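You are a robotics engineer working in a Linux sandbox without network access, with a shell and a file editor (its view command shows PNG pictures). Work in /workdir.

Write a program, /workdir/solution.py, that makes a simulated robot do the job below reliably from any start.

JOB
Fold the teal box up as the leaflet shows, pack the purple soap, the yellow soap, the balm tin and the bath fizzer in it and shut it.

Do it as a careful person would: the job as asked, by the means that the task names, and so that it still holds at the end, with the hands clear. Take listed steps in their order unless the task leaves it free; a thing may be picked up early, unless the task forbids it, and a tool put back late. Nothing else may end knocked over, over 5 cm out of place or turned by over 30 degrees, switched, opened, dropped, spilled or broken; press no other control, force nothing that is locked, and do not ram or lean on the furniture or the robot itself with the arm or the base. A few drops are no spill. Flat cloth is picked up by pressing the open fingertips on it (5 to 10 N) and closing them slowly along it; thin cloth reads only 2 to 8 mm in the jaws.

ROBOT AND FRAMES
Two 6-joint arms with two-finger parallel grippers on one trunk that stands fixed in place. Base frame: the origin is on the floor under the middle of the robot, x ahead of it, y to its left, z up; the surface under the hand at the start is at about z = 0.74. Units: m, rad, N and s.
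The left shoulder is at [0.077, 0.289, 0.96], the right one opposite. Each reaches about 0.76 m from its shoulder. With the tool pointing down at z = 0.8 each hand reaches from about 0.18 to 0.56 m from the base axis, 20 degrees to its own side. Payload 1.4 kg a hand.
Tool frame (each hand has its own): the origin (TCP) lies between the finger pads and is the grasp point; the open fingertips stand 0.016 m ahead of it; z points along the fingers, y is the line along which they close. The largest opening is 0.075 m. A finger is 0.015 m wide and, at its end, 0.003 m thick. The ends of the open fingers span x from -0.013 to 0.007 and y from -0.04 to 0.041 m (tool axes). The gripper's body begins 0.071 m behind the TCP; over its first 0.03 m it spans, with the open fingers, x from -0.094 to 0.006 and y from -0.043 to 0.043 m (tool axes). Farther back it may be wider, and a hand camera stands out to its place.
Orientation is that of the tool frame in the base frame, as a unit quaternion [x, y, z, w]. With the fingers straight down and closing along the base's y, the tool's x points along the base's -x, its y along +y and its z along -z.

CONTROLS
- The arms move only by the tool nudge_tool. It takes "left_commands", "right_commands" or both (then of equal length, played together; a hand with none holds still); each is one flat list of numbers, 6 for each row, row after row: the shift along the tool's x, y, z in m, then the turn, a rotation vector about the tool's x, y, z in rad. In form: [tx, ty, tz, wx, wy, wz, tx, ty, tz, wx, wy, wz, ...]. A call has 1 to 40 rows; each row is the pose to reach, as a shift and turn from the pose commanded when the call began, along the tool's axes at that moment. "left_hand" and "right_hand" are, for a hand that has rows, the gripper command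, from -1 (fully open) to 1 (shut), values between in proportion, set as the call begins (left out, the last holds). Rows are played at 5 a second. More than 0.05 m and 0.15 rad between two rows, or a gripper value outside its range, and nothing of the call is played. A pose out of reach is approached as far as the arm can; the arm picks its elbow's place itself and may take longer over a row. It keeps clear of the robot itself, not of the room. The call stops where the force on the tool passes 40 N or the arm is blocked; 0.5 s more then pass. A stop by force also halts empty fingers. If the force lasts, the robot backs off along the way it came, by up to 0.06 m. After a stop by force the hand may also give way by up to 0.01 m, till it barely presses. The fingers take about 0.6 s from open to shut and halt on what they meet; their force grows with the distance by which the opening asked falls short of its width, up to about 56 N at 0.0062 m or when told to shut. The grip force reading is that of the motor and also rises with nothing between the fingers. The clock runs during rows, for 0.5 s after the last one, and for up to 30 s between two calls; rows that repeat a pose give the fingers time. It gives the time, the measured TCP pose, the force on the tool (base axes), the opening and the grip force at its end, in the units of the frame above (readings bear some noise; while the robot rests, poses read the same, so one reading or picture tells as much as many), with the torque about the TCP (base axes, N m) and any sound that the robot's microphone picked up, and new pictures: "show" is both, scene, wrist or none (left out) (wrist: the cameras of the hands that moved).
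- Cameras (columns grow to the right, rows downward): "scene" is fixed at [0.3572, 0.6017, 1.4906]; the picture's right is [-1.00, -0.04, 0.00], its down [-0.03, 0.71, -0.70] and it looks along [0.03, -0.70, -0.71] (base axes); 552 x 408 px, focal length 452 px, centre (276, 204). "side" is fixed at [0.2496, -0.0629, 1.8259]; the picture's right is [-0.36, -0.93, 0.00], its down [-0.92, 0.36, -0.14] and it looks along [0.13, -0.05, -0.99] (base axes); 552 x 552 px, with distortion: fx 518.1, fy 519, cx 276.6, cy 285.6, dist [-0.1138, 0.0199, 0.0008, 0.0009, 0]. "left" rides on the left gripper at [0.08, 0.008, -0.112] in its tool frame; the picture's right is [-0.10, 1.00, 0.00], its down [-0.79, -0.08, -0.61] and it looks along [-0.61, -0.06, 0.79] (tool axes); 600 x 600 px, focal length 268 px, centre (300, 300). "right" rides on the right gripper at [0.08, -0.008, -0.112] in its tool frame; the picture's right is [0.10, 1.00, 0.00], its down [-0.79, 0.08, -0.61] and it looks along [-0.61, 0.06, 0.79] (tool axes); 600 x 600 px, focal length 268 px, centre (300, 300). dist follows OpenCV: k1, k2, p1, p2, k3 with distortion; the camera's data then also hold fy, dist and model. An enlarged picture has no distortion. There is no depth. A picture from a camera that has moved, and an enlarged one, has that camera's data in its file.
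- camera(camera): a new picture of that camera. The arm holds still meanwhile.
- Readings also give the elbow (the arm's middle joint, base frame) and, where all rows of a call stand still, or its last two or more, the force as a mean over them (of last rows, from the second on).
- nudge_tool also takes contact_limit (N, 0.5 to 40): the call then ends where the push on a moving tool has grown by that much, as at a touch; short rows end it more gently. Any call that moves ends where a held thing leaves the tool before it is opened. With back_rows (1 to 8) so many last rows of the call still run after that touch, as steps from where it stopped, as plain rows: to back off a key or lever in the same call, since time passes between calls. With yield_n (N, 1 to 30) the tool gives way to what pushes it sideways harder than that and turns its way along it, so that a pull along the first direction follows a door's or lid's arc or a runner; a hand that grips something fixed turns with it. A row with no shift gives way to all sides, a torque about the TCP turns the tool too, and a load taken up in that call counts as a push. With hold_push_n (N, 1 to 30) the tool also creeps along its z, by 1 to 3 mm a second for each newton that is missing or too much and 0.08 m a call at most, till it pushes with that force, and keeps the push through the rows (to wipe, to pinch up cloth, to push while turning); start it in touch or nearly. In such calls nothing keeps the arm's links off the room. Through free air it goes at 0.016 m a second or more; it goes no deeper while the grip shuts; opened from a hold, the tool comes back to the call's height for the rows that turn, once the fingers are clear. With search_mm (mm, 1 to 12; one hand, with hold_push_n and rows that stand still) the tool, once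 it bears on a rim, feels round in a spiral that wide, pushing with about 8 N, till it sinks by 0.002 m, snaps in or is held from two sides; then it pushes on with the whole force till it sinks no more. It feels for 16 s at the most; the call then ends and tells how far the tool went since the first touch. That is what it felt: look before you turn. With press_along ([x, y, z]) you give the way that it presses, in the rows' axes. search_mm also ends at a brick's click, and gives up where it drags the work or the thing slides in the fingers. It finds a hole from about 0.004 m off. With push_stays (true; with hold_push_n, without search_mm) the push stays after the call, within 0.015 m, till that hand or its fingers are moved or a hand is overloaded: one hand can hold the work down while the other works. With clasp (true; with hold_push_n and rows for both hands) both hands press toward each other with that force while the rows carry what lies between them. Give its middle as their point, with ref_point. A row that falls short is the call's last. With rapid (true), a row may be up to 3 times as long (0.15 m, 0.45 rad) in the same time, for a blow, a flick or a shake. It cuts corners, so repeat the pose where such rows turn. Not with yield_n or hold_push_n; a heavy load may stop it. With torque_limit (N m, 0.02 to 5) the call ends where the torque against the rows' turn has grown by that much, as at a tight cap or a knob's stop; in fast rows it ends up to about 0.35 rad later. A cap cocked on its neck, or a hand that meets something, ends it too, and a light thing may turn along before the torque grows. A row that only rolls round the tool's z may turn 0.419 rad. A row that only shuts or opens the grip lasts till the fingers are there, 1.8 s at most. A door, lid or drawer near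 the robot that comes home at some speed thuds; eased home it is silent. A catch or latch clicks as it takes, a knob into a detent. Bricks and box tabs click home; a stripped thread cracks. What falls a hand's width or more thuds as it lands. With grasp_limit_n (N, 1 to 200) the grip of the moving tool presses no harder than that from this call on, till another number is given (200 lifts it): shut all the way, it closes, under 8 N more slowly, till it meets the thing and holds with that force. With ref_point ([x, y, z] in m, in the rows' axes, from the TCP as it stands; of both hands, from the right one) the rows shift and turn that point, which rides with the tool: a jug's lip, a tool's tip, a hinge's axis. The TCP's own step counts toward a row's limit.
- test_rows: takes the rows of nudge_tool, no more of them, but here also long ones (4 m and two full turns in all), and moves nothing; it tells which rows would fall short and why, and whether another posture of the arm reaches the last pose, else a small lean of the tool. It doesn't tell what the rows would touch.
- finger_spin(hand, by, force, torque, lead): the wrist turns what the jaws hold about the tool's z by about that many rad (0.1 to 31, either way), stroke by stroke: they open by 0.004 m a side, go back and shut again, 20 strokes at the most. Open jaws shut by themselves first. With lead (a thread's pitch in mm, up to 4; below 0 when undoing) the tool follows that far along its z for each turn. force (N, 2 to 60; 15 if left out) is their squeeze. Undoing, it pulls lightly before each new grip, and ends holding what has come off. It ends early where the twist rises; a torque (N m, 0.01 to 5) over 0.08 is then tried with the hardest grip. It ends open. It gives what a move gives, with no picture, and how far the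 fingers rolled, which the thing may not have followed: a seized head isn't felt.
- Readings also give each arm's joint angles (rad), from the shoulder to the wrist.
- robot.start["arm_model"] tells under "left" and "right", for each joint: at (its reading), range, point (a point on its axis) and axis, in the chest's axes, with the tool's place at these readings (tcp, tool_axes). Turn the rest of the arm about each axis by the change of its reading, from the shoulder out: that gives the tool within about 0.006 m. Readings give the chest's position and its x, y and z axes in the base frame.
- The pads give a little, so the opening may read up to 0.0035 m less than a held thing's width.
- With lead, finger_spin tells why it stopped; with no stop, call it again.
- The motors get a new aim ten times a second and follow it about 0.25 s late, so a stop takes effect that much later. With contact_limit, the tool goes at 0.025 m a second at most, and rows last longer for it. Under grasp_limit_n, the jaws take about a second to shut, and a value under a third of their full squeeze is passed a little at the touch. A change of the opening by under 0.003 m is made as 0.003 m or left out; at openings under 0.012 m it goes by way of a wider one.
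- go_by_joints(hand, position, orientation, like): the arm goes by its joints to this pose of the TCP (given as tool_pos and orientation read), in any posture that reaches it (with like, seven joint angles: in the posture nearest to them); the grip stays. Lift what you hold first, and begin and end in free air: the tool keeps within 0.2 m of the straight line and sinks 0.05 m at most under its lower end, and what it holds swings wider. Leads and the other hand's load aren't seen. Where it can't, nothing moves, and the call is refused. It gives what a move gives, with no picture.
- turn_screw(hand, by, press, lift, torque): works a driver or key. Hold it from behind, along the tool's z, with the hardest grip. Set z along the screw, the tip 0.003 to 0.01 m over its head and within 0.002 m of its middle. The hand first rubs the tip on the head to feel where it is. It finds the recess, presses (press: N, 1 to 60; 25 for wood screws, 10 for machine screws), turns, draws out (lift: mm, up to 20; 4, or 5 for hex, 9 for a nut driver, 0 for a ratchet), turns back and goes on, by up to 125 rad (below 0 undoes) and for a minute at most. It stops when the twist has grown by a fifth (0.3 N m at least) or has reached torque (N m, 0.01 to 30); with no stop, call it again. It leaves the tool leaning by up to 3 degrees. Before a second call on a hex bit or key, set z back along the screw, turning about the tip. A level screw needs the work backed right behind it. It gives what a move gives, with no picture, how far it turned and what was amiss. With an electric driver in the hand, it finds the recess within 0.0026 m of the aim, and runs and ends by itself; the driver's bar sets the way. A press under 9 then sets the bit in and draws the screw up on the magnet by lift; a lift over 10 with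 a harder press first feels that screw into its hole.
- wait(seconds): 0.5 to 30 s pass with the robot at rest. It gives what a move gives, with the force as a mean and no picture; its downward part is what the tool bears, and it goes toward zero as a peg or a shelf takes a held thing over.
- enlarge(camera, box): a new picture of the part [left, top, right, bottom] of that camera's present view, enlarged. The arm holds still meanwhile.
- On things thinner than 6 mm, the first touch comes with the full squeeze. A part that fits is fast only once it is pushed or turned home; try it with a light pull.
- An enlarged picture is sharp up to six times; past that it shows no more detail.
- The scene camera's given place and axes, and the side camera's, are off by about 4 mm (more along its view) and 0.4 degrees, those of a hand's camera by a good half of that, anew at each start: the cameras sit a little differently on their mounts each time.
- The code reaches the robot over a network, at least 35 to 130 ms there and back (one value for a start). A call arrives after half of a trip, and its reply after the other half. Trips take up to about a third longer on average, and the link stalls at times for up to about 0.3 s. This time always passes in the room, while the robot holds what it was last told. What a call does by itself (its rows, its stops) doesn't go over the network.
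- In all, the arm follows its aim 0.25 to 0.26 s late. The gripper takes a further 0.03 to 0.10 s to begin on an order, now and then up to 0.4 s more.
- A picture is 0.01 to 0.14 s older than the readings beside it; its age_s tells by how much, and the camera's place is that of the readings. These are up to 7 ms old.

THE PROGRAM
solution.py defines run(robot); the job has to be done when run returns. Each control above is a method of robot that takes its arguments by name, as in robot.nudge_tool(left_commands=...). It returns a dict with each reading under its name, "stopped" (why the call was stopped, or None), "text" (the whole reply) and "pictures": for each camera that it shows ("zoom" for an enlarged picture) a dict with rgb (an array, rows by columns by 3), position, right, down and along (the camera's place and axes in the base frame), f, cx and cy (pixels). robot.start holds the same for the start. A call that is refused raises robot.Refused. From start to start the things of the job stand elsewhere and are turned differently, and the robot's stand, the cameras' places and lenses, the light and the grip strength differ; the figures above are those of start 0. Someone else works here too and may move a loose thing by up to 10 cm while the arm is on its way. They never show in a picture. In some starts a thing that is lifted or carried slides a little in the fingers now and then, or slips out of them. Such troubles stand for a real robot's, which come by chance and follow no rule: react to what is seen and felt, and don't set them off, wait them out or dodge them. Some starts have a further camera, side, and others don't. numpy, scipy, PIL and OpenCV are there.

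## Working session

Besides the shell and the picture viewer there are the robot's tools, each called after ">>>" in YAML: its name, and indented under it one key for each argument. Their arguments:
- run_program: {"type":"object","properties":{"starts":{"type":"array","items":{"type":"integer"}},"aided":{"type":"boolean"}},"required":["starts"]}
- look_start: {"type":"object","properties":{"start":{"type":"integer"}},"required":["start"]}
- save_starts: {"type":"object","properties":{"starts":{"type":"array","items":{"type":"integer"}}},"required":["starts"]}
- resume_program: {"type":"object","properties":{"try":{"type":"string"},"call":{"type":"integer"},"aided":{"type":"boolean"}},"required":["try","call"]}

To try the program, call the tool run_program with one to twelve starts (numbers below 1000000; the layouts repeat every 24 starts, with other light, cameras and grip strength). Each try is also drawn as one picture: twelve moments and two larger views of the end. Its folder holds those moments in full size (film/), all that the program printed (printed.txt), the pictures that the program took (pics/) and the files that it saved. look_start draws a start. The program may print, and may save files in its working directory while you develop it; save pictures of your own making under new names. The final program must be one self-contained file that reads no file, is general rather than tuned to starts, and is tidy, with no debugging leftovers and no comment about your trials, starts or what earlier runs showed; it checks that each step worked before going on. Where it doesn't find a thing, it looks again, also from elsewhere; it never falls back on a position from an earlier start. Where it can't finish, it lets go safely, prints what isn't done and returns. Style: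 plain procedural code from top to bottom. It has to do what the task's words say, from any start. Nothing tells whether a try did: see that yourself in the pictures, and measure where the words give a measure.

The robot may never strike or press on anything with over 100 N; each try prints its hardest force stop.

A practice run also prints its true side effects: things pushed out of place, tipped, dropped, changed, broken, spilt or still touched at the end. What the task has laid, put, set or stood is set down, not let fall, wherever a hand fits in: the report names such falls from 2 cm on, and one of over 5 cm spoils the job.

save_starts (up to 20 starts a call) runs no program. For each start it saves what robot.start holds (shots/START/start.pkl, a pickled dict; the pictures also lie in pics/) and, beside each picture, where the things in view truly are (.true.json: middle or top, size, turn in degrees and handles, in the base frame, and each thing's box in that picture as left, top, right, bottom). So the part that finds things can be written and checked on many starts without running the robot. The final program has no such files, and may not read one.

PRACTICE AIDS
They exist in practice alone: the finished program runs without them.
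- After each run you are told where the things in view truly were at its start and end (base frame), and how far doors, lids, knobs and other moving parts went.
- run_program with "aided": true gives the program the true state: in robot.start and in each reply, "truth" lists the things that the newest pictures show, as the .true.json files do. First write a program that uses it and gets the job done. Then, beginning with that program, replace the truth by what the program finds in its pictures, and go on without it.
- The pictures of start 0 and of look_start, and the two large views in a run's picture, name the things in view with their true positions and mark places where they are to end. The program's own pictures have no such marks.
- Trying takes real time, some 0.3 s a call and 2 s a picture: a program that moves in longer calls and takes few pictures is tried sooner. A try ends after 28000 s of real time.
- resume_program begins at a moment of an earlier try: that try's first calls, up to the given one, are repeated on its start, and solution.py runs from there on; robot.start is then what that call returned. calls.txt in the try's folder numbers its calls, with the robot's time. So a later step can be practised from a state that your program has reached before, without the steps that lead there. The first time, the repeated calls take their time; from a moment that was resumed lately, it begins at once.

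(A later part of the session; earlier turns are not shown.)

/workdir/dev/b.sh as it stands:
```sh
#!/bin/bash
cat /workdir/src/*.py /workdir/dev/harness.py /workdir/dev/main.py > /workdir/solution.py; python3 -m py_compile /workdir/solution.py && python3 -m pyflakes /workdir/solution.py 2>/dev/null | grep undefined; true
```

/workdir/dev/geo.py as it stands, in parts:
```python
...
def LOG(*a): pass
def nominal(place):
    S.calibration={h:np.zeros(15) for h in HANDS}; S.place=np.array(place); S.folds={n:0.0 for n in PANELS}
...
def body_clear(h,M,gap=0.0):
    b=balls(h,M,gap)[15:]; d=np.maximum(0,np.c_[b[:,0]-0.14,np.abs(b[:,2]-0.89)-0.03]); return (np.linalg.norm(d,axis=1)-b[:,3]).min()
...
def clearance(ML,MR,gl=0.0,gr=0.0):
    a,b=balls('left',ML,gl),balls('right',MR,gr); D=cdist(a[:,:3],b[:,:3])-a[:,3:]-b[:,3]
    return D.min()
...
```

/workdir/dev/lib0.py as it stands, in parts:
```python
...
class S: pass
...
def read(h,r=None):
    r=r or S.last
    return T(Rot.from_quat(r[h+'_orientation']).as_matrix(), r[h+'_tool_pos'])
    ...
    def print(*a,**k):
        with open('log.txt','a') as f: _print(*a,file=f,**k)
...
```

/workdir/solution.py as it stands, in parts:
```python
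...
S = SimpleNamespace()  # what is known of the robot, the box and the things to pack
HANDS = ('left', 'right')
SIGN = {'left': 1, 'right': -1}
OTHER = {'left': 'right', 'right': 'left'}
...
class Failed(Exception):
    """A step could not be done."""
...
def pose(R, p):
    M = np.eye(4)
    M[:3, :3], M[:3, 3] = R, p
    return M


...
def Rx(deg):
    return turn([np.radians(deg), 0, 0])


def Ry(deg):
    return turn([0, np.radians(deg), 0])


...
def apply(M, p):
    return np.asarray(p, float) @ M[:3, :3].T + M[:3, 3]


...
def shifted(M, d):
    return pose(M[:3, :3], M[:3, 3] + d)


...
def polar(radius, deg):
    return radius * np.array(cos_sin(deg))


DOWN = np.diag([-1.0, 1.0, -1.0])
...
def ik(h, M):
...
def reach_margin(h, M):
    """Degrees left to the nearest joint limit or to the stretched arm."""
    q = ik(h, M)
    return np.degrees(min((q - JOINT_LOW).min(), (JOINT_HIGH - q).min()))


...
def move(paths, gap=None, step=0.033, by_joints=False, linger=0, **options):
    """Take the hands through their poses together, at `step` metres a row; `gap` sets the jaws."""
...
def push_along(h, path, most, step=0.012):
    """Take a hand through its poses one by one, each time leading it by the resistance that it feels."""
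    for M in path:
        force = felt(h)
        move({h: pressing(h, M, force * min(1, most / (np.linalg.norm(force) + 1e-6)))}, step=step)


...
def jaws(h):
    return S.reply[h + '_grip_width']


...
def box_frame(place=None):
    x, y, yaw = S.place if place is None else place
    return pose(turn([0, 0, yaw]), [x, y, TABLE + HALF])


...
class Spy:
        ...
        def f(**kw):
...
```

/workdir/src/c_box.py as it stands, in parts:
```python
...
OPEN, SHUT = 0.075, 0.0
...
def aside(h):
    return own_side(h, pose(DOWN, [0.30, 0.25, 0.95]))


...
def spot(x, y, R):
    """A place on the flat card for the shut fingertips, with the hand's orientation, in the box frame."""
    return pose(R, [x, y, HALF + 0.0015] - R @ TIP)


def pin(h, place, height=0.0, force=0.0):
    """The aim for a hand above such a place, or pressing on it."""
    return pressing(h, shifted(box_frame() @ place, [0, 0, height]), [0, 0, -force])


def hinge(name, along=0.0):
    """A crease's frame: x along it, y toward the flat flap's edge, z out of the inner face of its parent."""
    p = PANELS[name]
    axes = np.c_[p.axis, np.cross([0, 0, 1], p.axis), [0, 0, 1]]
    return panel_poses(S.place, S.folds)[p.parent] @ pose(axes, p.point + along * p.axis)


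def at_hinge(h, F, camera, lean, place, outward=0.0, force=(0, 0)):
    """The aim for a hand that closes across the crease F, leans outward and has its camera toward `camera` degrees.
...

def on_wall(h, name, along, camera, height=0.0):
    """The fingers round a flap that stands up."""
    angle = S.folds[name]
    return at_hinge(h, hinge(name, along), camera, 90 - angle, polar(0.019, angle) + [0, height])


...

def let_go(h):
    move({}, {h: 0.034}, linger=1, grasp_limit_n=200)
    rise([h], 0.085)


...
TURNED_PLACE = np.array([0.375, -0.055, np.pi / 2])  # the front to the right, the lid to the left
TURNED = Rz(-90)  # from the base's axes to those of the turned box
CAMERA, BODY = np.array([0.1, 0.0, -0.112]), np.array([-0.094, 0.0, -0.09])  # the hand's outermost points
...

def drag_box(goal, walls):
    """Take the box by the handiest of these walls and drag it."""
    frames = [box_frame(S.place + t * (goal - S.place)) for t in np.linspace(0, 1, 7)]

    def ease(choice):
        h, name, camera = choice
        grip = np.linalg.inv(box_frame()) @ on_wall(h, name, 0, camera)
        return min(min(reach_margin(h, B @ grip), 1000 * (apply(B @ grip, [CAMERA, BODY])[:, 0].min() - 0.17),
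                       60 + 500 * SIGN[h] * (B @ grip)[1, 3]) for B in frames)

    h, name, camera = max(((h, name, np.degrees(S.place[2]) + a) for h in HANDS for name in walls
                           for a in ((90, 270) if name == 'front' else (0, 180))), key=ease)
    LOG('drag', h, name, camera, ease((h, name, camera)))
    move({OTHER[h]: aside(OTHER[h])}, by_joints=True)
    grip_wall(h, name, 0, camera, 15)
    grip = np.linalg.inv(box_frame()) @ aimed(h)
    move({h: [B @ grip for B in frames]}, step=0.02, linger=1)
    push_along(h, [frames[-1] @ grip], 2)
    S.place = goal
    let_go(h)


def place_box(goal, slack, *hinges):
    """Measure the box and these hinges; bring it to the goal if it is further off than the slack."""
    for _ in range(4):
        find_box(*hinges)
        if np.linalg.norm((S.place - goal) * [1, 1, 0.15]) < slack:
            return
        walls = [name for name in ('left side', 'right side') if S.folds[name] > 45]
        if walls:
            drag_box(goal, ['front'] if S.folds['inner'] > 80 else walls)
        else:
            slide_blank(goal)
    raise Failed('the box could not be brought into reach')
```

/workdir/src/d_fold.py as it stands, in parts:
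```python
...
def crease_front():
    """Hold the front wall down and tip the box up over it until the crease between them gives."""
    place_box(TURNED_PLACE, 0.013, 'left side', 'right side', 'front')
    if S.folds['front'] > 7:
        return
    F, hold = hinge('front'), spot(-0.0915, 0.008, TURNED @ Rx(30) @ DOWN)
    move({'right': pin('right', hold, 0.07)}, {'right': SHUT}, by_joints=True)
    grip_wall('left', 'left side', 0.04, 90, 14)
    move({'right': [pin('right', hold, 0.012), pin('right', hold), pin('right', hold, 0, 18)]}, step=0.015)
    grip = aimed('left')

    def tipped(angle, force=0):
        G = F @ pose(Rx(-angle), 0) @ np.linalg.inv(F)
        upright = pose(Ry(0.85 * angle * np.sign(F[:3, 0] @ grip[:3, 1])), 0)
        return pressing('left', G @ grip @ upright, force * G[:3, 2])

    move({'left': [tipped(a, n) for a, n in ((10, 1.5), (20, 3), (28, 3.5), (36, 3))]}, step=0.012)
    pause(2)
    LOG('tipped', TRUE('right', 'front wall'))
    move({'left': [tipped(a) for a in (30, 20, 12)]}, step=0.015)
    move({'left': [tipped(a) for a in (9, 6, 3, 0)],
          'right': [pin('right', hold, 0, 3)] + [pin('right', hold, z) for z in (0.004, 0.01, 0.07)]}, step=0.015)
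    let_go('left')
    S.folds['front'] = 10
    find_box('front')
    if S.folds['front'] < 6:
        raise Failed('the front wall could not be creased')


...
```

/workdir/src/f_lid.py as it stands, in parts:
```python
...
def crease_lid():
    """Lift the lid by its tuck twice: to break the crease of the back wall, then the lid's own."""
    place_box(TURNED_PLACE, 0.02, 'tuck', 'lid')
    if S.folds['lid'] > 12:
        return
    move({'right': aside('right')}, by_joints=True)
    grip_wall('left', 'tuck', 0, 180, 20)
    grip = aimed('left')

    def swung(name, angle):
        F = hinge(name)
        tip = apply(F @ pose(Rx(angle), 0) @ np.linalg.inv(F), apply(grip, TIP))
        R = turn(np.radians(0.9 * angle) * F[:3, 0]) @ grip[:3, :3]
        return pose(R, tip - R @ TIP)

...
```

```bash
    persist(crease_lid)
    CHECK('lid')
    persist(shut_box)
EOF
python3 - <<'EOF'
s=open('/workdir/src/a_arm.py').read()
s=s.replace("""    return np.cos(np.radians(deg)), np.sin(np.radians(deg))
""","""    return np.cos(np.radians(deg)), np.sin(np.radians(deg))


def polar(radius, deg):
    return radius * np.array(cos_sin(deg))
""")
s=s.replace("S.robot, S.reply, S.sounds, S.things = robot, robot.start, [], {}","S.robot, S.reply, S.clicks, S.things = robot, robot.start, 0, {}")
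s=s.replace("""def note(reply):
    S.reply = reply
    S.sounds += [line for line in reply['text'].lower().split('\\n') if 'click' in line]
""","""def order(control, **arguments):
    \"\"\"Call one of the robot's controls, keep its readings and count the clicks that it heard.\"\"\"
    try:
        S.reply = control(**arguments)
    except S.robot.Refused as refusal:
        raise Failed(f'a move was refused: {refusal}') from None
    S.clicks += S.reply['text'].count('click')
""")
s=s.replace("""            S.command[h] = S.command[h] @ steps[-1]
        note(S.robot.nudge_tool(**call, **options))
""","""        order(S.robot.nudge_tool, **call, **options)
        S.command.update(commands[first:first + 40][-1])
""")
s=s.replace("""    note(S.robot.go_by_joints(hand=h, position=M[:3, 3].tolist(),
                              orientation=Rotation.from_matrix(M[:3, :3]).as_quat().tolist()))""","""    order(S.robot.go_by_joints, hand=h, position=M[:3, 3].tolist(),
          orientation=Rotation.from_matrix(M[:3, :3]).as_quat().tolist())""")
s=s.replace("note(S.robot.wait(seconds=seconds))","order(S.robot.wait, seconds=seconds)")
open('/workdir/src/a_arm.py','w').write(s)
s=open('/workdir/src/b_see.py').read()
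old=s[s.index('def search_folds'):s.index('def mask_things')]
new='''def cover(views, folds):
    """The pixels of card, less those of background, within the silhouette of the box folded like this."""
    poses = panel_poses(S.place, folds)
    return sum(np.sum(v.vote[silhouette(v, camera_pose(v), poses) > 0]) for v in views)


def search_folds(views, hinges):
    """Coarse search for the angles of these hinges, leaning to the expected ones."""
    expected = dict(S.folds)
    for name in list(hinges) * min(2, len(hinges)):
        S.folds[name] = max([expected[name], *range(0, 121, 6)],
                            key=lambda angle: cover(views, {**S.folds, name: angle}) - 1.5 * abs(angle - expected[name]))


'''
s=s.replace(old,new)
open('/workdir/src/b_see.py','w').write(s)
s=open('/workdir/dev/harness.py').read()
s+='''
FRONT = ('front wall', 'wall top', 'inner wall')
LID = ('back wall', 'lid', 'tuck', 'left wing', 'right wing')
def TELL(tag):
    LOG(tag, jaws('right'), TRUE('right', *FRONT, 'left side', 'right side', 'left front ear', 'right front ear'), in_hinge('right', hinge('front'), -jaws('right') / 2 - 0.002), felt('right').round(1))
def TELL_LID(tag):
    LOG(tag, TRUE('left', 'back wall', 'lid', 'tuck'), in_hinge('right', hinge('front'), 0.017), felt('right').round(1))
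'''
s=s.replace("getattr(S,'max_stops',1)","getattr(S,'max_stops',8)")
open('/workdir/dev/harness.py','w').write(s)
EOF
dev/m.sh <<'EOF'
def main(robot):
    START(robot)
    persist(find_blank); clear_table(); fold_tray(); pack_things(); shut_lid(); ALL('end')
EOF
python3 -m pyflakes solution.py | head
cat > /tmp/t.py <<'EOF'
exec(open('/workdir/dev/geo.py').read())
for start in ((0.41,0.06,0),(0.405,0.068,-0.11),(0.42,0.05,0.1)):
    nominal(start); S.folds.update({'left side':74,'right side':74})
    goal=TURNED_PLACE
    frames = [box_frame(S.place + t * (goal - S.place)) for t in np.linspace(0, 1, 7)]
    for h in HANDS:
      for name in ('left side','right side'):
        for a in (0,180):
            camera=np.degrees(S.place[2])+a
            grip = np.linalg.inv(box_frame()) @ on_wall(h, name, 0, camera)
            print(start,h,name,a,[round(min(f(B@grip) for B in frames)) for f in (lambda M:reach_margin(h,M),lambda M:1000*(apply(M,[CAMERA,BODY])[:,0].min()-0.17),lambda M:60+500*SIGN[h]*M[1,3],lambda M:reach_margin(h,shifted(M,[0,0,0.066])))])
EOF
python3 /tmp/t.py
```

```text
(0.41, 0.06, 0) left left side 0 [-45, 61, 33, -45]
(0.41, 0.06, 0) left left side 180 [-33, 52, 33, -33]
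(0.41, 0.06, 0) left right side 0 [-10, 146, 25, -16]
(0.41, 0.06, 0) left right side 180 [-9, 117, 21, -16]
(0.41, 0.06, 0) right left side 0 [-53, 82, 12, -53]
(0.41, 0.06, 0) right left side 180 [-9, 55, 28, -13]
(0.41, 0.06, 0) right right side 0 [-57, 146, 81, -57]
(0.41, 0.06, 0) right right side 180 [-9, 140, 81, -15]
(0.405, 0.068, -0.11) left left side 0 [-54, 58, 33, -54]
(0.405, 0.068, -0.11) left left side 180 [-33, 50, 33, -33]
(0.405, 0.068, -0.11) left right side 0 [-15, 128, 26, -16]
(0.405, 0.068, -0.11) left right side 180 [-9, 112, 24, -16]
(0.405, 0.068, -0.11) right left side 0 [-52, 87, 15, -52]
(0.405, 0.068, -0.11) right left side 180 [-9, 58, 28, -14]
(0.405, 0.068, -0.11) right right side 0 [-63, 128, 76, -63]
(0.405, 0.068, -0.11) right right side 180 [-9, 121, 76, -15]
(0.42, 0.05, 0.1) left left side 0 [-36, 65, 32, -36]
(0.42, 0.05, 0.1) left left side 180 [-33, 56, 33, -33]
(0.42, 0.05, 0.1) left right side 0 [-10, 167, 25, -16]
(0.42, 0.05, 0.1) left right side 180 [-11, 124, 15, -16]
(0.42, 0.05, 0.1) right left side 0 [-55, 82, 10, -55]
(0.42, 0.05, 0.1) right left side 180 [-9, 58, 30, -12]
(0.42, 0.05, 0.1) right right side 0 [-56, 169, 85, -56]
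(0.42, 0.05, 0.1) right right side 180 [-9, 164, 85, -15]
python3.13: No module named pyflakes
```

```bash
cd /workdir; python3 - <<'EOF'
s=open('src/c_box.py').read()
old=s[s.index('def on_wall'):s.index('def let_go')]
new='''def on_wall(h, name, along, camera, lean):
    """The fingers round a flap that stands up."""
    return at_hinge(h, hinge(name, along), camera, lean, polar(0.019, S.folds[name]))


def grip_wall(h, M, force):
    """Come down to this pose round a flap and grip it."""
    move({h: shifted(M, [0, 0, 0.06])}, {h: 0.034}, by_joints=True)
    move({h: M}, step=0.02)
    move({}, {h: SHUT}, linger=4, grasp_limit_n=force)
    LOG('gripped', jaws(h))
    if not 0.001 < jaws(h) < 0.014:
        raise Failed('the card is not between the fingers')


'''
s=s.replace(old,new)
old=s[s.index('def drag_box'):s.index('def place_box')]
new='''def drag_box(goal, walls):
    """Take the box by the handiest of these walls and drag it."""
    shifts = [box_frame(S.place + t * (goal - S.place)) @ np.linalg.inv(box_frame()) for t in np.linspace(0, 1, 7)]

    def ease(h, M):
        return min(reach_margin(h, M), reach_margin(h, shifted(M, [0, 0, 0.06])), 60 + 500 * SIGN[h] * M[1, 3],
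                   1000 * (apply(M, [CAMERA, BODY])[:, 0].min() - 0.17))

    grips = [(h, on_wall(h, name, 0, np.degrees(S.place[2]) + camera, lean)) for h in HANDS for name in walls
             for camera in ((90, 270) if name == 'front' else (0, 180)) for lean in (0, -8)]
    h, grip = max(grips, key=lambda g: min(ease(g[0], T @ g[1]) for T in shifts))
    LOG('drag', h, grip[:3, 3], min(ease(h, T @ grip) for T in shifts))
    move({OTHER[h]: aside(OTHER[h])}, by_joints=True)
    grip_wall(h, grip, 15)
    move({h: [T @ grip for T in shifts]}, step=0.02, linger=1)
    push_along(h, [shifts[-1] @ grip], 2)
    S.place = goal
    let_go(h)


'''
s=s.replace(old,new)
open('src/c_box.py','w').write(s)
s=open('src/d_fold.py').read()
s=s.replace("grip_wall('left', 'left side', 0.04, 90, 14)","grip_wall('left', on_wall('left', 'left side', 0.04, 90, 90 - S.folds['left side']), 14)")
open('src/d_fold.py','w').write(s)
s=open('src/f_lid.py').read()
s=s.replace("grip_wall('left', 'tuck', 0, 180, 20)","grip_wall('left', on_wall('left', 'tuck', 0, 180, 30), 20)")
open('src/f_lid.py','w').write(s)
EOF
cat > /tmp/t.py <<'EOF'
exec(open('/workdir/dev/geo.py').read())
for start in ((0.41,0.06,0),(0.405,0.068,-0.11),):
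    nominal(start); S.folds.update({'left side':74,'right side':74})
    goal=TURNED_PLACE
    frames = [box_frame(S.place + t * (goal - S.place)) for t in np.linspace(0, 1, 7)]
    for h in HANDS:
      for name in ('right side',):
        for a in (180,):
         for lean in (5,0,-8):
            camera=np.degrees(S.place[2])+a
            grip = np.linalg.inv(box_frame()) @ on_wall(h, name, 0, camera,lean)
            print(start,h,name,a,lean,[round(min(f(B@grip) for B in frames)) for f in (lambda M:reach_margin(h,M),lambda M:1000*(apply(M,[CAMERA,BODY])[:,0].min()-0.17),lambda M:60+500*SIGN[h]*M[1,3],lambda M:reach_margin(h,shifted(M,[0,0,0.06])))])
nominal(TURNED_PLACE); S.folds.update({'left side':74,'right side':74})
g=on_wall('left', 'left side', 0.04, 90, 16); F=hinge('front')
for a in (0,20,36):
    G = F @ pose(Rx(-a), 0) @ np.linalg.inv(F); M=G@g@pose(Ry(0.85 * a * np.sign(F[:3, 0] @ g[:3, 1])), 0)
    R=pin('right',spot(-0.0915, 0.008, TURNED @ Rx(30) @ DOWN),0,18)
    print(a,reach_margin('left',M),np.degrees(ik('left',M)),body_clear('left',M),clearance(M,R),reach_margin('right',R))
print(reach_margin('left',shifted(g,[0,0,0.066])))
EOF
python3 /tmp/t.py
cat > dev/flakes.py <<'EOF'
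import ast,sys,builtins,re
src=open(sys.argv[1]).read(); tree=ast.parse(src)
defined=set(dir(builtins)); used={}
for n in ast.walk(tree):
    if isinstance(n,(ast.FunctionDef,ast.ClassDef)): defined.add(n.name)
    elif isinstance(n,ast.Name):
        if isinstance(n.ctx,ast.Store): defined.add(n.id)
        else: used[n.id]=n.lineno
    elif isinstance(n,ast.arg): defined.add(n.arg)
    elif isinstance(n,ast.alias): defined.add((n.asname or n.name).split('.')[0])
    elif isinstance(n,ast.ExceptHandler) and n.name: defined.add(n.name)
print('undefined',{k:v for k,v in used.items() if k not in defined})
if len(sys.argv)>2: print('unused',[k for k in defined-set(dir(builtins)) if k not in used and k!='_'])
EOF
dev/b.sh; python3 dev/flakes.py solution.py
```

```text
(0.41, 0.06, 0) left right side 180 5 [-9, 140, 27, -9]
(0.41, 0.06, 0) left right side 180 0 [-10, 140, 27, -10]
(0.41, 0.06, 0) left right side 180 -8 [-11, 140, 28, -11]
(0.41, 0.06, 0) right right side 180 5 [11, 140, 79, -9]
(0.41, 0.06, 0) right right side 180 0 [21, 140, 78, 10]
(0.41, 0.06, 0) right right side 180 -8 [22, 140, 77, 12]
(0.405, 0.068, -0.11) left right side 180 5 [-9, 124, 27, -9]
(0.405, 0.068, -0.11) left right side 180 0 [-10, 125, 27, -10]
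(0.405, 0.068, -0.11) left right side 180 -8 [-11, 127, 28, -11]
(0.405, 0.068, -0.11) right right side 180 5 [12, 124, 75, -9]
(0.405, 0.068, -0.11) right right side 180 0 [22, 125, 74, 11]
(0.405, 0.068, -0.11) right right side 180 -8 [24, 127, 73, 13]
0 55.689945256080534 [ 64.9201  39.6421 102.0282  31.3996 104.4568 -25.9599] 0.054707723641008676 0.09299452472082138 57.697689468969884
20 42.740089187394446 [ 66.5568  40.1204  91.4662  44.3495 104.9286 -29.0843] 0.05779303451097357 0.07055261436869387 57.697689468969884
36 30.770092854316225 [ 67.8238  44.5456  77.9192  56.3195 104.3489 -31.1634] 0.055111818608704795 0.04462915974204058 57.697689468969884
43.48566254441548
undefined {}
```

>>> run_program:
  starts: [0,1,3,4,7]
  aided: true

```text
start 0: the program ran to its end; ended at 588 s after 417 calls; force stops 0; side effects: none; picture: runs/068_start0/film.png
truly, at the start (base frame, m): teal box middle [0.394, 0.01, 0.741], turned -111.0 degrees; purple soap middle [0.426, 0.179, 0.751], turned 137.0 degrees; teal box inside top [0.396, 0.009, 0.743], turned -111.0 degrees; yellow soap middle [0.253, -0.265, 0.751], turned -175.0 degrees; balm tin middle [0.245, 0.231, 0.75], turned 130.0 degrees; bath fizzer middle [0.486, -0.266, 0.752], turned 159.0 degrees; teal box left front ear middle [0.34, 0.151, 0.741], turned to -0.0 degrees (shut 90.0, open 0.0); teal box wall top middle [0.279, 0.054, 0.741], turned to -0.0 degrees (shut 90.0, open 0.0); teal box front wall middle [0.302, 0.045, 0.741], turned to -0.0 degrees (shut 90.0, open 0.0); teal box inner wall middle [0.256, 0.062, 0.741], turned to 0.0 degrees (shut 90.0, open 0.0); teal box left side middle [0.434, 0.116, 0.741], turned to 0.0 degrees (shut 90.0, open 0.0); teal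 box right side middle [0.354, -0.096, 0.741], turned to 0.0 degrees (shut 90.0, open 0.0); teal box right front ear middle [0.26, -0.06, 0.741], turned to -0.0 degrees (shut 90.0, open 0.0); teal box right back ear middle [0.445, -0.13, 0.741], turned to 0.0 degrees (shut 90.0, open 0.0); teal box left back ear middle [0.525, 0.081, 0.741], turned to 0.0 degrees (shut 90.0, open 0.0); teal box back wall middle [0.486, -0.025, 0.741], turned to -0.0 degrees (shut 90.0, open 0.0)
truly, at the end (base frame, m): teal box middle [0.376, -0.061, 0.742], turned 1.0 degrees; purple soap middle [0.395, 0.436, 0.751], turned -179.0 degrees; teal box inside top [0.376, -0.06, 0.743], turned 1.0 degrees; yellow soap middle [0.388, -0.374, 0.751], turned -180.0 degrees; balm tin middle [0.297, 0.437, 0.75], turned -137.0 degrees; bath fizzer middle [0.282, -0.374, 0.752], turned 56.0 degrees; teal box inner wall middle [0.377, -0.176, 0.775], turned to 72.0 degrees (shut 90.0, open 0.0); teal box left back ear middle [0.303, 0.014, 0.767], turned to 81.8 degrees (shut 90.0, open 0.0); teal box right front ear middle [0.447, -0.137, 0.768], turned to 83.2 degrees (shut 90.0, open 0.0); teal box wall top middle [0.377, -0.182, 0.754], turned to 29.0 degrees (shut 90.0, open 0.0); teal box front wall middle [0.377, -0.159, 0.747], turned to 13.4 degrees (shut 90.0, open 0.0); teal box right back ear middle [0.447, 0.015, 0.768], turned to 85.0 degrees (shut 90.0, open 0.0); teal box left front ear middle [0.308, -0.137, 0.767], turned to 86.6 degrees (shut 90.0, open 0.0); teal box back wall middle [0.374, 0.037, 0.742], turned to 0.0 degrees (shut 90.0, open 0.0); teal box left side middle [0.28, -0.063, 0.763], turned to 79.9 degrees (shut 90.0, open 0.0); teal box right side middle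 [0.472, -0.06, 0.763], turned to 77.8 degrees (shut 90.0, open 0.0)
truly, parts that move: teal box left front ear turns from 90 (shut) to 0 (open) degrees: -0 at the start, -2.2 to 150 on the way, 86.6 at the end; teal box wall top turns from 90 (shut) to 0 (open) degrees: -0 at the start, -0 to 59.7 on the way, 29 at the end; teal box front wall turns from 90 (shut) to 0 (open) degrees: -0 at the start, -0 to 92.2 on the way, 13.4 at the end; teal box inner wall turns from 90 (shut) to 0 (open) degrees: 0 at the start, 0 to 131.5 on the way, 72 at the end; teal box left side turns from 90 (shut) to 0 (open) degrees: 0 at the start, 0 to 135.4 on the way, 79.9 at the end; teal box right side turns from 90 (shut) to 0 (open) degrees: 0 at the start, 0 to 134.6 on the way, 77.8 at the end; teal box right front ear turns from 90 (shut) to 0 (open) degrees: -0 at the start, -0.8 to 154.9 on the way, 83.2 at the end; teal box right back ear turns from 90 (shut) to 0 (open) degrees: 0 at the start, -0.8 to 147.9 on the way, 85 at the end

start 1: the program ran to its end; ended at 599 s after 419 calls; force stops 0; side effects: none; picture: runs/068_start1/film.png
truly, at the start (base frame, m): teal box middle [0.417, 0.082, 0.741], turned -86.0 degrees; purple soap middle [0.517, 0.274, 0.751], turned 9.0 degrees; teal box inside top [0.418, 0.082, 0.743], turned -86.0 degrees; yellow soap middle [0.409, -0.383, 0.751], turned 153.0 degrees; balm tin middle [0.338, 0.294, 0.75], turned -80.0 degrees; bath fizzer middle [0.62, -0.145, 0.752], turned -24.0 degrees; teal box left front ear middle [0.309, 0.188, 0.741], turned to -0.0 degrees (shut 90.0, open 0.0); teal box left side middle [0.409, 0.194, 0.741], turned to 0.0 degrees (shut 90.0, open 0.0); teal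 box front wall middle [0.319, 0.075, 0.741], turned to -0.0 degrees (shut 90.0, open 0.0); teal box wall top middle [0.294, 0.074, 0.741], turned to -0.0 degrees (shut 90.0, open 0.0); teal box inner wall middle [0.269, 0.072, 0.741], turned to 0.0 degrees (shut 90.0, open 0.0); teal box left back ear middle [0.507, 0.2, 0.741], turned to 0.0 degrees (shut 90.0, open 0.0); teal box right front ear middle [0.324, -0.038, 0.741], turned to -0.0 degrees (shut 90.0, open 0.0); teal box back wall middle [0.515, 0.088, 0.741], turned to -0.0 degrees (shut 90.0, open 0.0); teal box right side middle [0.424, -0.031, 0.741], turned to 0.0 degrees (shut 90.0, open 0.0); teal box left lid wing middle [0.604, 0.197, 0.741], turned to 0.0 degrees (shut 90.0, open 0.0)
truly, at the end (base frame, m): teal box middle [0.383, -0.063, 0.742], turned 2.0 degrees; purple soap middle [0.389, 0.44, 0.751], turned 1.0 degrees; teal box inside top [0.383, -0.062, 0.743], turned 2.0 degrees; yellow soap middle [0.409, -0.383, 0.751], turned 153.0 degrees; balm tin middle [0.291, 0.441, 0.75], turned -46.0 degrees; bath fizzer middle [0.286, -0.368, 0.752], turned -147.0 degrees; teal box inner wall middle [0.387, -0.178, 0.776], turned to 69.6 degrees (shut 90.0, open 0.0); teal box left back ear middle [0.309, 0.011, 0.767], turned to 83.4 degrees (shut 90.0, open 0.0); teal box right front ear middle [0.455, -0.139, 0.767], turned to 80.6 degrees (shut 90.0, open 0.0); teal box wall top middle [0.387, -0.184, 0.755], turned to 29.1 degrees (shut 90.0, open 0.0); teal box front wall middle [0.386, -0.161, 0.747], turned to 14.3 degrees (shut 90.0, open 0.0); teal box left front ear middle [0.316, -0.14, 0.768], turned to 87.3 degrees (shut 90.0, open 0.0); teal box right back ear middle [0.453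, 0.015, 0.767], turned to 82.0 degrees (shut 90.0, open 0.0); teal box back wall middle [0.381, 0.035, 0.742], turned to 0.0 degrees (shut 90.0, open 0.0); teal box left side middle [0.288, -0.066, 0.763], turned to 78.5 degrees (shut 90.0, open 0.0); teal box right side middle [0.479, -0.061, 0.763], turned to 79.6 degrees (shut 90.0, open 0.0)
truly, parts that move: teal box left front ear turns from 90 (shut) to 0 (open) degrees: -0 at the start, -1.3 to 152 on the way, 87.3 at the end; teal box left side turns from 90 (shut) to 0 (open) degrees: 0 at the start, 0 to 134.9 on the way, 78.5 at the end; teal box front wall turns from 90 (shut) to 0 (open) degrees: -0 at the start, -0 to 92.3 on the way, 14.3 at the end; teal box wall top turns from 90 (shut) to 0 (open) degrees: -0 at the start, -0 to 60.4 on the way, 29.1 at the end; teal box inner wall turns from 90 (shut) to 0 (open) degrees: 0 at the start, 0 to 129.6 on the way, 69.6 at the end; teal box left back ear turns from 90 (shut) to 0 (open) degrees: 0 at the start, -1.3 to 145.1 on the way, 83.4 at the end; teal box right front ear turns from 90 (shut) to 0 (open) degrees: -0 at the start, -0.4 to 153.4 on the way, 80.6 at the end; teal box back wall turns from 90 (shut) to 0 (open) degrees: -0 at the start, -1.1 to 11.7 on the way, 0 at the end

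start 3: the program ran to its end; ended at 600 s after 409 calls; force stops 1, the hardest at 40 N; side effects: gift box inner is still touched; picture: runs/068_start3/film.png
truly, at the start (base frame, m): teal box middle [0.385, 0.051, 0.741], turned -48.0 degrees; purple soap middle [0.44, 0.322, 0.751], turned -97.0 degrees; teal box inside top [0.386, 0.052, 0.743], turned -48.0 degrees; yellow soap middle [0.382, -0.248, 0.751], turned 100.0 degrees; balm tin middle [0.271, 0.351, 0.75], turned -93.0 degrees; bath fizzer middle [0.502, -0.255, 0.752], turned -157.0 degrees; teal box wall top middle [0.293, -0.032, 0.741], turned to -0.0 degrees (shut 90.0, open 0.0); teal box inner wall middle [0.275, -0.048, 0.741], turned to 0.0 degrees (shut 90.0, open 0.0); teal box front wall middle [0.312, -0.015, 0.741], turned to -0.0 degrees (shut 90.0, open 0.0); teal box right front ear middle [0.386, -0.1, 0.741], turned to -0.0 degrees (shut 90.0, open 0.0); teal box left back ear middle [0.381, 0.2, 0.741], turned to 0.0 degrees (shut 90.0, open 0.0); teal box left side middle [0.309, 0.135, 0.741], turned to 0.0 degrees (shut 90.0, open 0.0); teal box right side middle [0.461, -0.033, 0.741], turned to 0.0 degrees (shut 90.0, open 0.0); teal box left lid wing middle [0.459, 0.258, 0.741], turned to 0.0 degrees (shut 90.0, open 0.0); teal box left front ear middle [0.234, 0.067, 0.741], turned to -0.0 degrees (shut 90.0, open 0.0); teal box back wall middle [0.458, 0.117, 0.741], turned to -0.0 degrees (shut 90.0, open 0.0)
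truly, at the end (base frame, m): teal box middle [0.371, 0.002, 0.742], turned 1.0 degrees; purple soap middle [0.396, 0.437, 0.751], turned 180.0 degrees; teal box inside top [0.371, 0.004, 0.743], turned 1.0 degrees; yellow soap middle [0.381, -0.372, 0.751], turned 180.0 degrees; balm tin middle [0.298, 0.436, 0.75], turned -106.0 degrees; bath fizzer middle [0.28, -0.368, 0.752], turned 99.0 degrees; teal box inner wall middle [0.373, -0.119, 0.783], turned to 42.3 degrees (shut 90.0, open 0.0); teal box wall top middle [0.373, -0.117, 0.76], turned to 26.6 degrees (shut 90.0, open 0.0); teal box front wall middle [0.373, -0.094, 0.749], turned to 21.1 degrees (shut 90.0, open 0.0); teal box right front ear middle [0.441, -0.072, 0.768], turned to 84.3 degrees (shut 90.0, open 0.0); teal box left front ear middle [0.304, -0.075, 0.767], turned to 83.6 degrees (shut 90.0, open 0.0); teal box left side middle [0.276, 0.001, 0.763], turned to 80.0 degrees (shut 90.0, open 0.0); teal box right side middle [0.466, 0.004, 0.763], turned to 79.5 degrees (shut 90.0, open 0.0); teal box left back ear middle [0.298, 0.078, 0.767], turned to 81.3 degrees (shut 90.0, open 0.0); teal box back wall middle [0.369, 0.101, 0.742], turned to -0.0 degrees (shut 90.0, open 0.0); teal box right back ear middle [0.441, 0.08, 0.767], turned to 82.8 degrees (shut 90.0, open 0.0)
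truly, parts that move: teal box wall top turns from 90 (shut) to 0 (open) degrees: -0 at the start, -0 to 55.1 on the way, 26.6 at the end; teal box inner wall turns from 90 (shut) to 0 (open) degrees: 0 at the start, 0 to 126.1 on the way, 42.3 at the end; teal box front wall turns from 90 (shut) to 0 (open) degrees: -0 at the start, -0.1 to 92.2 on the way, 21.1 at the end; teal box right front ear turns from 90 (shut) to 0 (open) degrees: -0 at the start, -1.4 to 150.9 on the way, 84.3 at the end; teal box left back ear turns from 90 (shut) to 0 (open) degrees: 0 at the start, -1.5 to 142.2 on the way, 81.3 at the end; teal box left side turns from 90 (shut) to 0 (open) degrees: 0 at the start, 0 to 135 on the way, 80 at the end; teal box right side turns from 90 (shut) to 0 (open) degrees: 0 at the start, 0 to 134.9 on the way, 79.5 at the end; teal box left lid wing turns from 90 (shut) to 0 (open) degrees: 0 at the start, 0 to 0.3 on the way, 0.3 at the end

start 4: the program ran to its end; ended at 679 s after 471 calls; force stops 1, the hardest at 41 N; side effects: none; picture: runs/068_start4/film.png
truly, at the start (base frame, m): teal box middle [0.456, -0.064, 0.741], turned -102.0 degrees; purple soap middle [0.367, 0.288, 0.751], turned 32.0 degrees; teal box inside top [0.458, -0.064, 0.743], turned -102.0 degrees; yellow soap middle [0.516, -0.263, 0.751], turned -139.0 degrees; balm tin middle [0.615, 0.089, 0.75], turned 100.0 degrees; bath fizzer middle [0.488, -0.423, 0.752], turned 87.0 degrees; teal box inner wall middle [0.312, -0.032, 0.741], turned to 0.0 degrees (shut 90.0, open 0.0); teal box left front ear middle [0.383, 0.068, 0.741], turned to -0.0 degrees (shut 90.0, open 0.0); teal box wall top middle [0.336, -0.037, 0.741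], turned to -0.0 degrees (shut 90.0, open 0.0); teal box front wall middle [0.36, -0.042, 0.741], turned to -0.0 degrees (shut 90.0, open 0.0); teal box left side middle [0.481, 0.047, 0.741], turned to 0.0 degrees (shut 90.0, open 0.0); teal box right front ear middle [0.334, -0.152, 0.741], turned to -0.0 degrees (shut 90.0, open 0.0); teal box right side middle [0.432, -0.174, 0.741], turned to 0.0 degrees (shut 90.0, open 0.0); teal box left back ear middle [0.576, 0.026, 0.741], turned to 0.0 degrees (shut 90.0, open 0.0); teal box back wall middle [0.552, -0.085, 0.741], turned to -0.0 degrees (shut 90.0, open 0.0); teal box right back ear middle [0.527, -0.195, 0.741], turned to 0.0 degrees (shut 90.0, open 0.0)
truly, at the end (base frame, m): teal box middle [0.364, -0.024, 0.742], turned -3.0 degrees; teal box inside top [0.364, -0.022, 0.743], turned -3.0 degrees; yellow soap middle [0.373, -0.376, 0.751], turned 179.0 degrees; balm tin middle [0.402, 0.429, 0.75], turned 143.0 degrees; bath fizzer middle [0.275, -0.377, 0.752], turned -24.0 degrees; teal box inner wall middle [0.359, -0.156, 0.774], turned to 33.0 degrees (shut 90.0, open 0.0); teal box wall top middle [0.359, -0.145, 0.753], turned to 21.7 degrees (shut 90.0, open 0.0); teal box right front ear middle [0.43, -0.1, 0.768], turned to 89.0 degrees (shut 90.0, open 0.0); teal box front wall middle [0.36, -0.121, 0.746], turned to 12.9 degrees (shut 90.0, open 0.0); teal box left front ear middle [0.292, -0.097, 0.767], turned to 84.1 degrees (shut 90.0, open 0.0); teal box right side middle [0.46, -0.028, 0.763], turned to 78.3 degrees (shut 90.0, open 0.0); teal box left side middle [0.269, -0.02, 0.763], turned to 79.8 degrees (shut 90.0, open 0.0); teal box right back ear middle [0.44, 0.048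, 0.767], turned to 85.1 degrees (shut 90.0, open 0.0); teal box left back ear middle [0.296, 0.056, 0.767], turned to 82.6 degrees (shut 90.0, open 0.0); teal box back wall middle [0.369, 0.074, 0.742], turned to -0.1 degrees (shut 90.0, open 0.0); teal box lid middle [0.373, 0.167, 0.742], turned to 0.0 degrees (shut 90.0, open 0.0)
truly, parts that move: teal box inner wall turns from 90 (shut) to 0 (open) degrees: 0 at the start, 0 to 126.6 on the way, 33 at the end; teal box left front ear turns from 90 (shut) to 0 (open) degrees: -0 at the start, -3 to 147 on the way, 84.1 at the end; teal box wall top turns from 90 (shut) to 0 (open) degrees: -0 at the start, -0 to 59.7 on the way, 21.7 at the end; teal box front wall turns from 90 (shut) to 0 (open) degrees: -0 at the start, -0.1 to 92.2 on the way, 12.9 at the end; teal box left side turns from 90 (shut) to 0 (open) degrees: 0 at the start, 0 to 135.8 on the way, 79.8 at the end; teal box right front ear turns from 90 (shut) to 0 (open) degrees: -0 at the start, -0.1 to 156.4 on the way, 89 at the end; teal box right side turns from 90 (shut) to 0 (open) degrees: 0 at the start, 0 to 133.4 on the way, 78.3 at the end; teal box left back ear turns from 90 (shut) to 0 (open) degrees: 0 at the start, -3 to 144.9 on the way, 82.6 at the end

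start 7: the program ran to its end; ended at 630 s after 430 calls; force stops 0; side effects: gift box inner is still touched; picture: runs/068_start7/film.png
truly, at the start (base frame, m): teal box middle [0.338, -0.02, 0.741], turned -121.0 degrees; purple soap middle [0.295, 0.186, 0.751], turned -87.0 degrees; teal box inside top [0.339, -0.021, 0.743], turned -121.0 degrees; yellow soap middle [0.467, -0.314, 0.751], turned 113.0 degrees; balm tin middle [0.441, 0.221, 0.75], turned -100.0 degrees; bath fizzer middle [0.371, -0.275, 0.752], turned 64.0 degrees; teal box wall top middle [0.232, 0.043, 0.741], turned to -0.0 degrees (shut 90.0, open 0.0); teal box front wall middle [0.253, 0.031, 0.741], turned to -0.0 degrees (shut 90.0, open 0.0); teal box inner wall middle [0.211, 0.056, 0.741], turned to 0.0 degrees (shut 90.0, open 0.0); teal box left front ear middle [0.31, 0.128, 0.741], turned to -0.0 degrees (shut 90.0, open 0.0); teal box left side middle [0.396, 0.077, 0.741], turned to 0.0 degrees (shut 90.0, open 0.0); teal box right front ear middle [0.193, -0.065, 0.741], turned to -0.0 degrees (shut 90.0, open 0.0); teal box right side middle [0.279, -0.117, 0.741], turned to 0.0 degrees (shut 90.0, open 0.0); teal box right back ear middle [0.363, -0.167, 0.741], turned to 0.0 degrees (shut 90.0, open 0.0); teal box back wall middle [0.422, -0.071, 0.741], turned to -0.0 degrees (shut 90.0, open 0.0); teal box left back ear middle [0.479, 0.026, 0.741], turned to 0.0 degrees (shut 90.0, open 0.0)
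truly, at the end (base frame, m): teal box middle [0.379, 0.007, 0.768], turned 1.0 degrees; purple soap middle [0.388, 0.44, 0.751], turned 1.0 degrees; teal box inside top [0.379, 0.009, 0.77], turned 1.0 degrees; yellow soap middle [0.286, -0.369, 0.751], turned -179.0 degrees; balm tin middle [0.287, 0.441, 0.75], turned -57.0 degrees; bath fizzer middle [0.391, -0.37, 0.752], turned 44.0 degrees; teal box inner wall middle [0.382, -0.111, 0.825], turned to 38.8 degrees (shut 90.0, open 0.0); teal box wall top middle [0.382, -0.109, 0.801], turned to 22.5 degrees (shut 90.0, open 0.0); teal box front wall middle [0.381, -0.088, 0.788], turned to 21.6 degrees (shut 90.0, open 0.0); teal box right front ear middle [0.449, -0.062, 0.803], turned to 88.2 degrees (shut 90.0, open 0.0); teal box left front ear middle [0.312, -0.067, 0.803], turned to 85.2 degrees (shut 90.0, open 0.0); teal box right side middle [0.474, 0.012, 0.79], turned to 79.6 degrees (shut 90.0, open 0.0); teal box left side middle [0.283, 0.007, 0.79], turned to 79.6 degrees (shut 90.0, open 0.0); teal box right back ear middle [0.448, 0.086, 0.785], turned to 85.1 degrees (shut 90.0, open 0.0); teal box left back ear middle [0.305, 0.085, 0.784], turned to 80.4 degrees (shut 90.0, open 0.0); teal box back wall middle [0.377, 0.104, 0.757], turned to 1.3 degrees (shut 90.0, open 0.0)
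truly, parts that move: teal box wall top turns from 90 (shut) to 0 (open) degrees: -0 at the start, -0 to 47.9 on the way, 22.5 at the end; teal box front wall turns from 90 (shut) to 0 (open) degrees: -0 at the start, -0.2 to 92.2 on the way, 21.6 at the end; teal box inner wall turns from 90 (shut) to 0 (open) degrees: 0 at the start, -0.3 to 125.2 on the way, 38.8 at the end; teal box left front ear turns from 90 (shut) to 0 (open) degrees: -0 at the start, -2.1 to 148.8 on the way, 85.2 at the end; teal box left side turns from 90 (shut) to 0 (open) degrees: 0 at the start, 0 to 135.4 on the way, 79.6 at the end; teal box right front ear turns from 90 (shut) to 0 (open) degrees: -0 at the start, -1.1 to 154.3 on the way, 88.2 at the end; teal box right side turns from 90 (shut) to 0 (open) degrees: 0 at the start, 0 to 134.8 on the way, 79.6 at the end; teal box right back ear turns from 90 (shut) to 0 (open) degrees: 0 at the start, -1.1 to 148.7 on the way, 85.1 at the end
```

```bash
cd /workdir; for d in runs/068*; do echo "## $d"; grep -E '!!|==|Failed|Error| end ' $d/log.txt | cut -c1-170 | head -40; done
```

```text
## runs/068_start0
112 == checkpoint cleared call 72
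167 !!LOOK True 1.0 [74] call 121
183 !!LOOK True 1.0 [77] call 133
183 == checkpoint crease_side call 134
243 == checkpoint fold_side call 176
338 == checkpoint fold_ears call 220
393 == checkpoint crease_front call 249
419 == checkpoint crease_top call 270
462 !!FAILED lock_front [] the tabs did not click home
504 !!FAILED lock_front [] the tabs did not click home
546 !!FAILED lock_front [] the tabs did not click home
588 !!FAILED lock_front [] the tabs did not click home
    raise Failed('the tabs did not click home')
<run_path>.Failed: the tabs did not click home
## runs/068_start1
93 == checkpoint cleared call 60
136 !!LOOK True 1.0 [76] call 99
153 == checkpoint crease_side call 112
213 !!FAILED fold_side ['right'] the right side does not stay up
246 == checkpoint fold_side call 178
343 == checkpoint fold_ears call 222
398 == checkpoint crease_front call 251
423 == checkpoint crease_top call 272
469 !!FAILED lock_front [] the tabs did not click home
513 !!FAILED lock_front [] the tabs did not click home
556 !!FAILED lock_front [] the tabs did not click home
599 !!FAILED lock_front [] the tabs did not click home
    raise Failed('the tabs did not click home')
<run_path>.Failed: the tabs did not click home
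## runs/068_start3
117 == checkpoint cleared call 72
210 !!LOOK True 1.0 [78] call 149
210 == checkpoint crease_side call 150
270 == checkpoint fold_side call 192
326 !!LIMIT right joint 3 3.1 call 220 fold_ears
330 !!LIMIT right joint 3 4.2 call 222 fold_ears
338 !!LIMIT right joint 3 9.3 call 224 fold_ears
340 !!LIMIT right joint 3 4.6 call 225 fold_ears
366 == checkpoint fold_ears call 236
420 == checkpoint crease_front call 265
446 == checkpoint crease_top call 286
484 !!STOP 323 stopped in row 9 (right hand): the force on the tool passed its limit at 40 N (the readings are from after the stop); the commanded pose is now the measure
487 !!FAILED lock_front [] a move was cut short
531 !!FAILED lock_front [] the tabs did not click home
548 !!FAILED lock_front [] the card is not between the fingers
597 !!STOP 409 stopped in row 4 (right hand): the held thing left the tool; the commanded pose is now the measured one []
600 !!FAILED lock_front [] a move was cut short
    raise Failed('a move was cut short')
<run_path>.Failed: a move was cut short
## runs/068_start4
41 !!FAILED park ['bath fizzer'] the bath fizzer is not between the fingers
51 !!FAILED park ['bath fizzer'] the bath fizzer has been moved
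123 !!FAILED park ['balm tin'] the balm tin has been moved
150 == checkpoint cleared call 90
226 !!LOOK True 1.0 [79] call 153
226 == checkpoint crease_side call 154
285 !!FAILED fold_side ['right'] the right side does not stay up
317 == checkpoint fold_side call 220
412 == checkpoint fold_ears call 264
467 == checkpoint crease_front call 293
492 == checkpoint crease_top call 314
531 !!STOP 351 stopped in row 10 (right hand): the force on the tool passed its limit at 41 N (the readings are from after the stop); the commanded pose is now the measur
533 !!FAILED lock_front [] a move was cut short
577 !!FAILED lock_front [] the tabs did not click home
619 !!FAILED lock_front [] the tabs did not click home
679 !!FAILED lock_front [] the tabs did not click home
    raise Failed('the tabs did not click home')
<run_path>.Failed: the tabs did not click home
## runs/068_start7
61 !!FAILED park ['bath fizzer'] the bath fizzer has been moved
127 == checkpoint cleared call 77
186 !!LOOK True 1.0 [77] call 126
205 == checkpoint crease_side call 141
266 == checkpoint fold_side call 183
363 == checkpoint fold_ears call 227
419 == checkpoint crease_front call 256
446 == checkpoint crease_top call 277
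480 !!STOP 310 stopped in row 3 (right hand): the held thing left the tool; the commanded pose is now the measured one []
482 !!FAILED lock_front [] a move was cut short
526 !!FAILED lock_front [] the tabs did not click home
586 !!FAILED lock_front [] the tabs did not click home
630 !!FAILED lock_front [] the tabs did not click home
    raise Failed('the tabs did not click home')
<run_path>.Failed: the tabs did not click home
```

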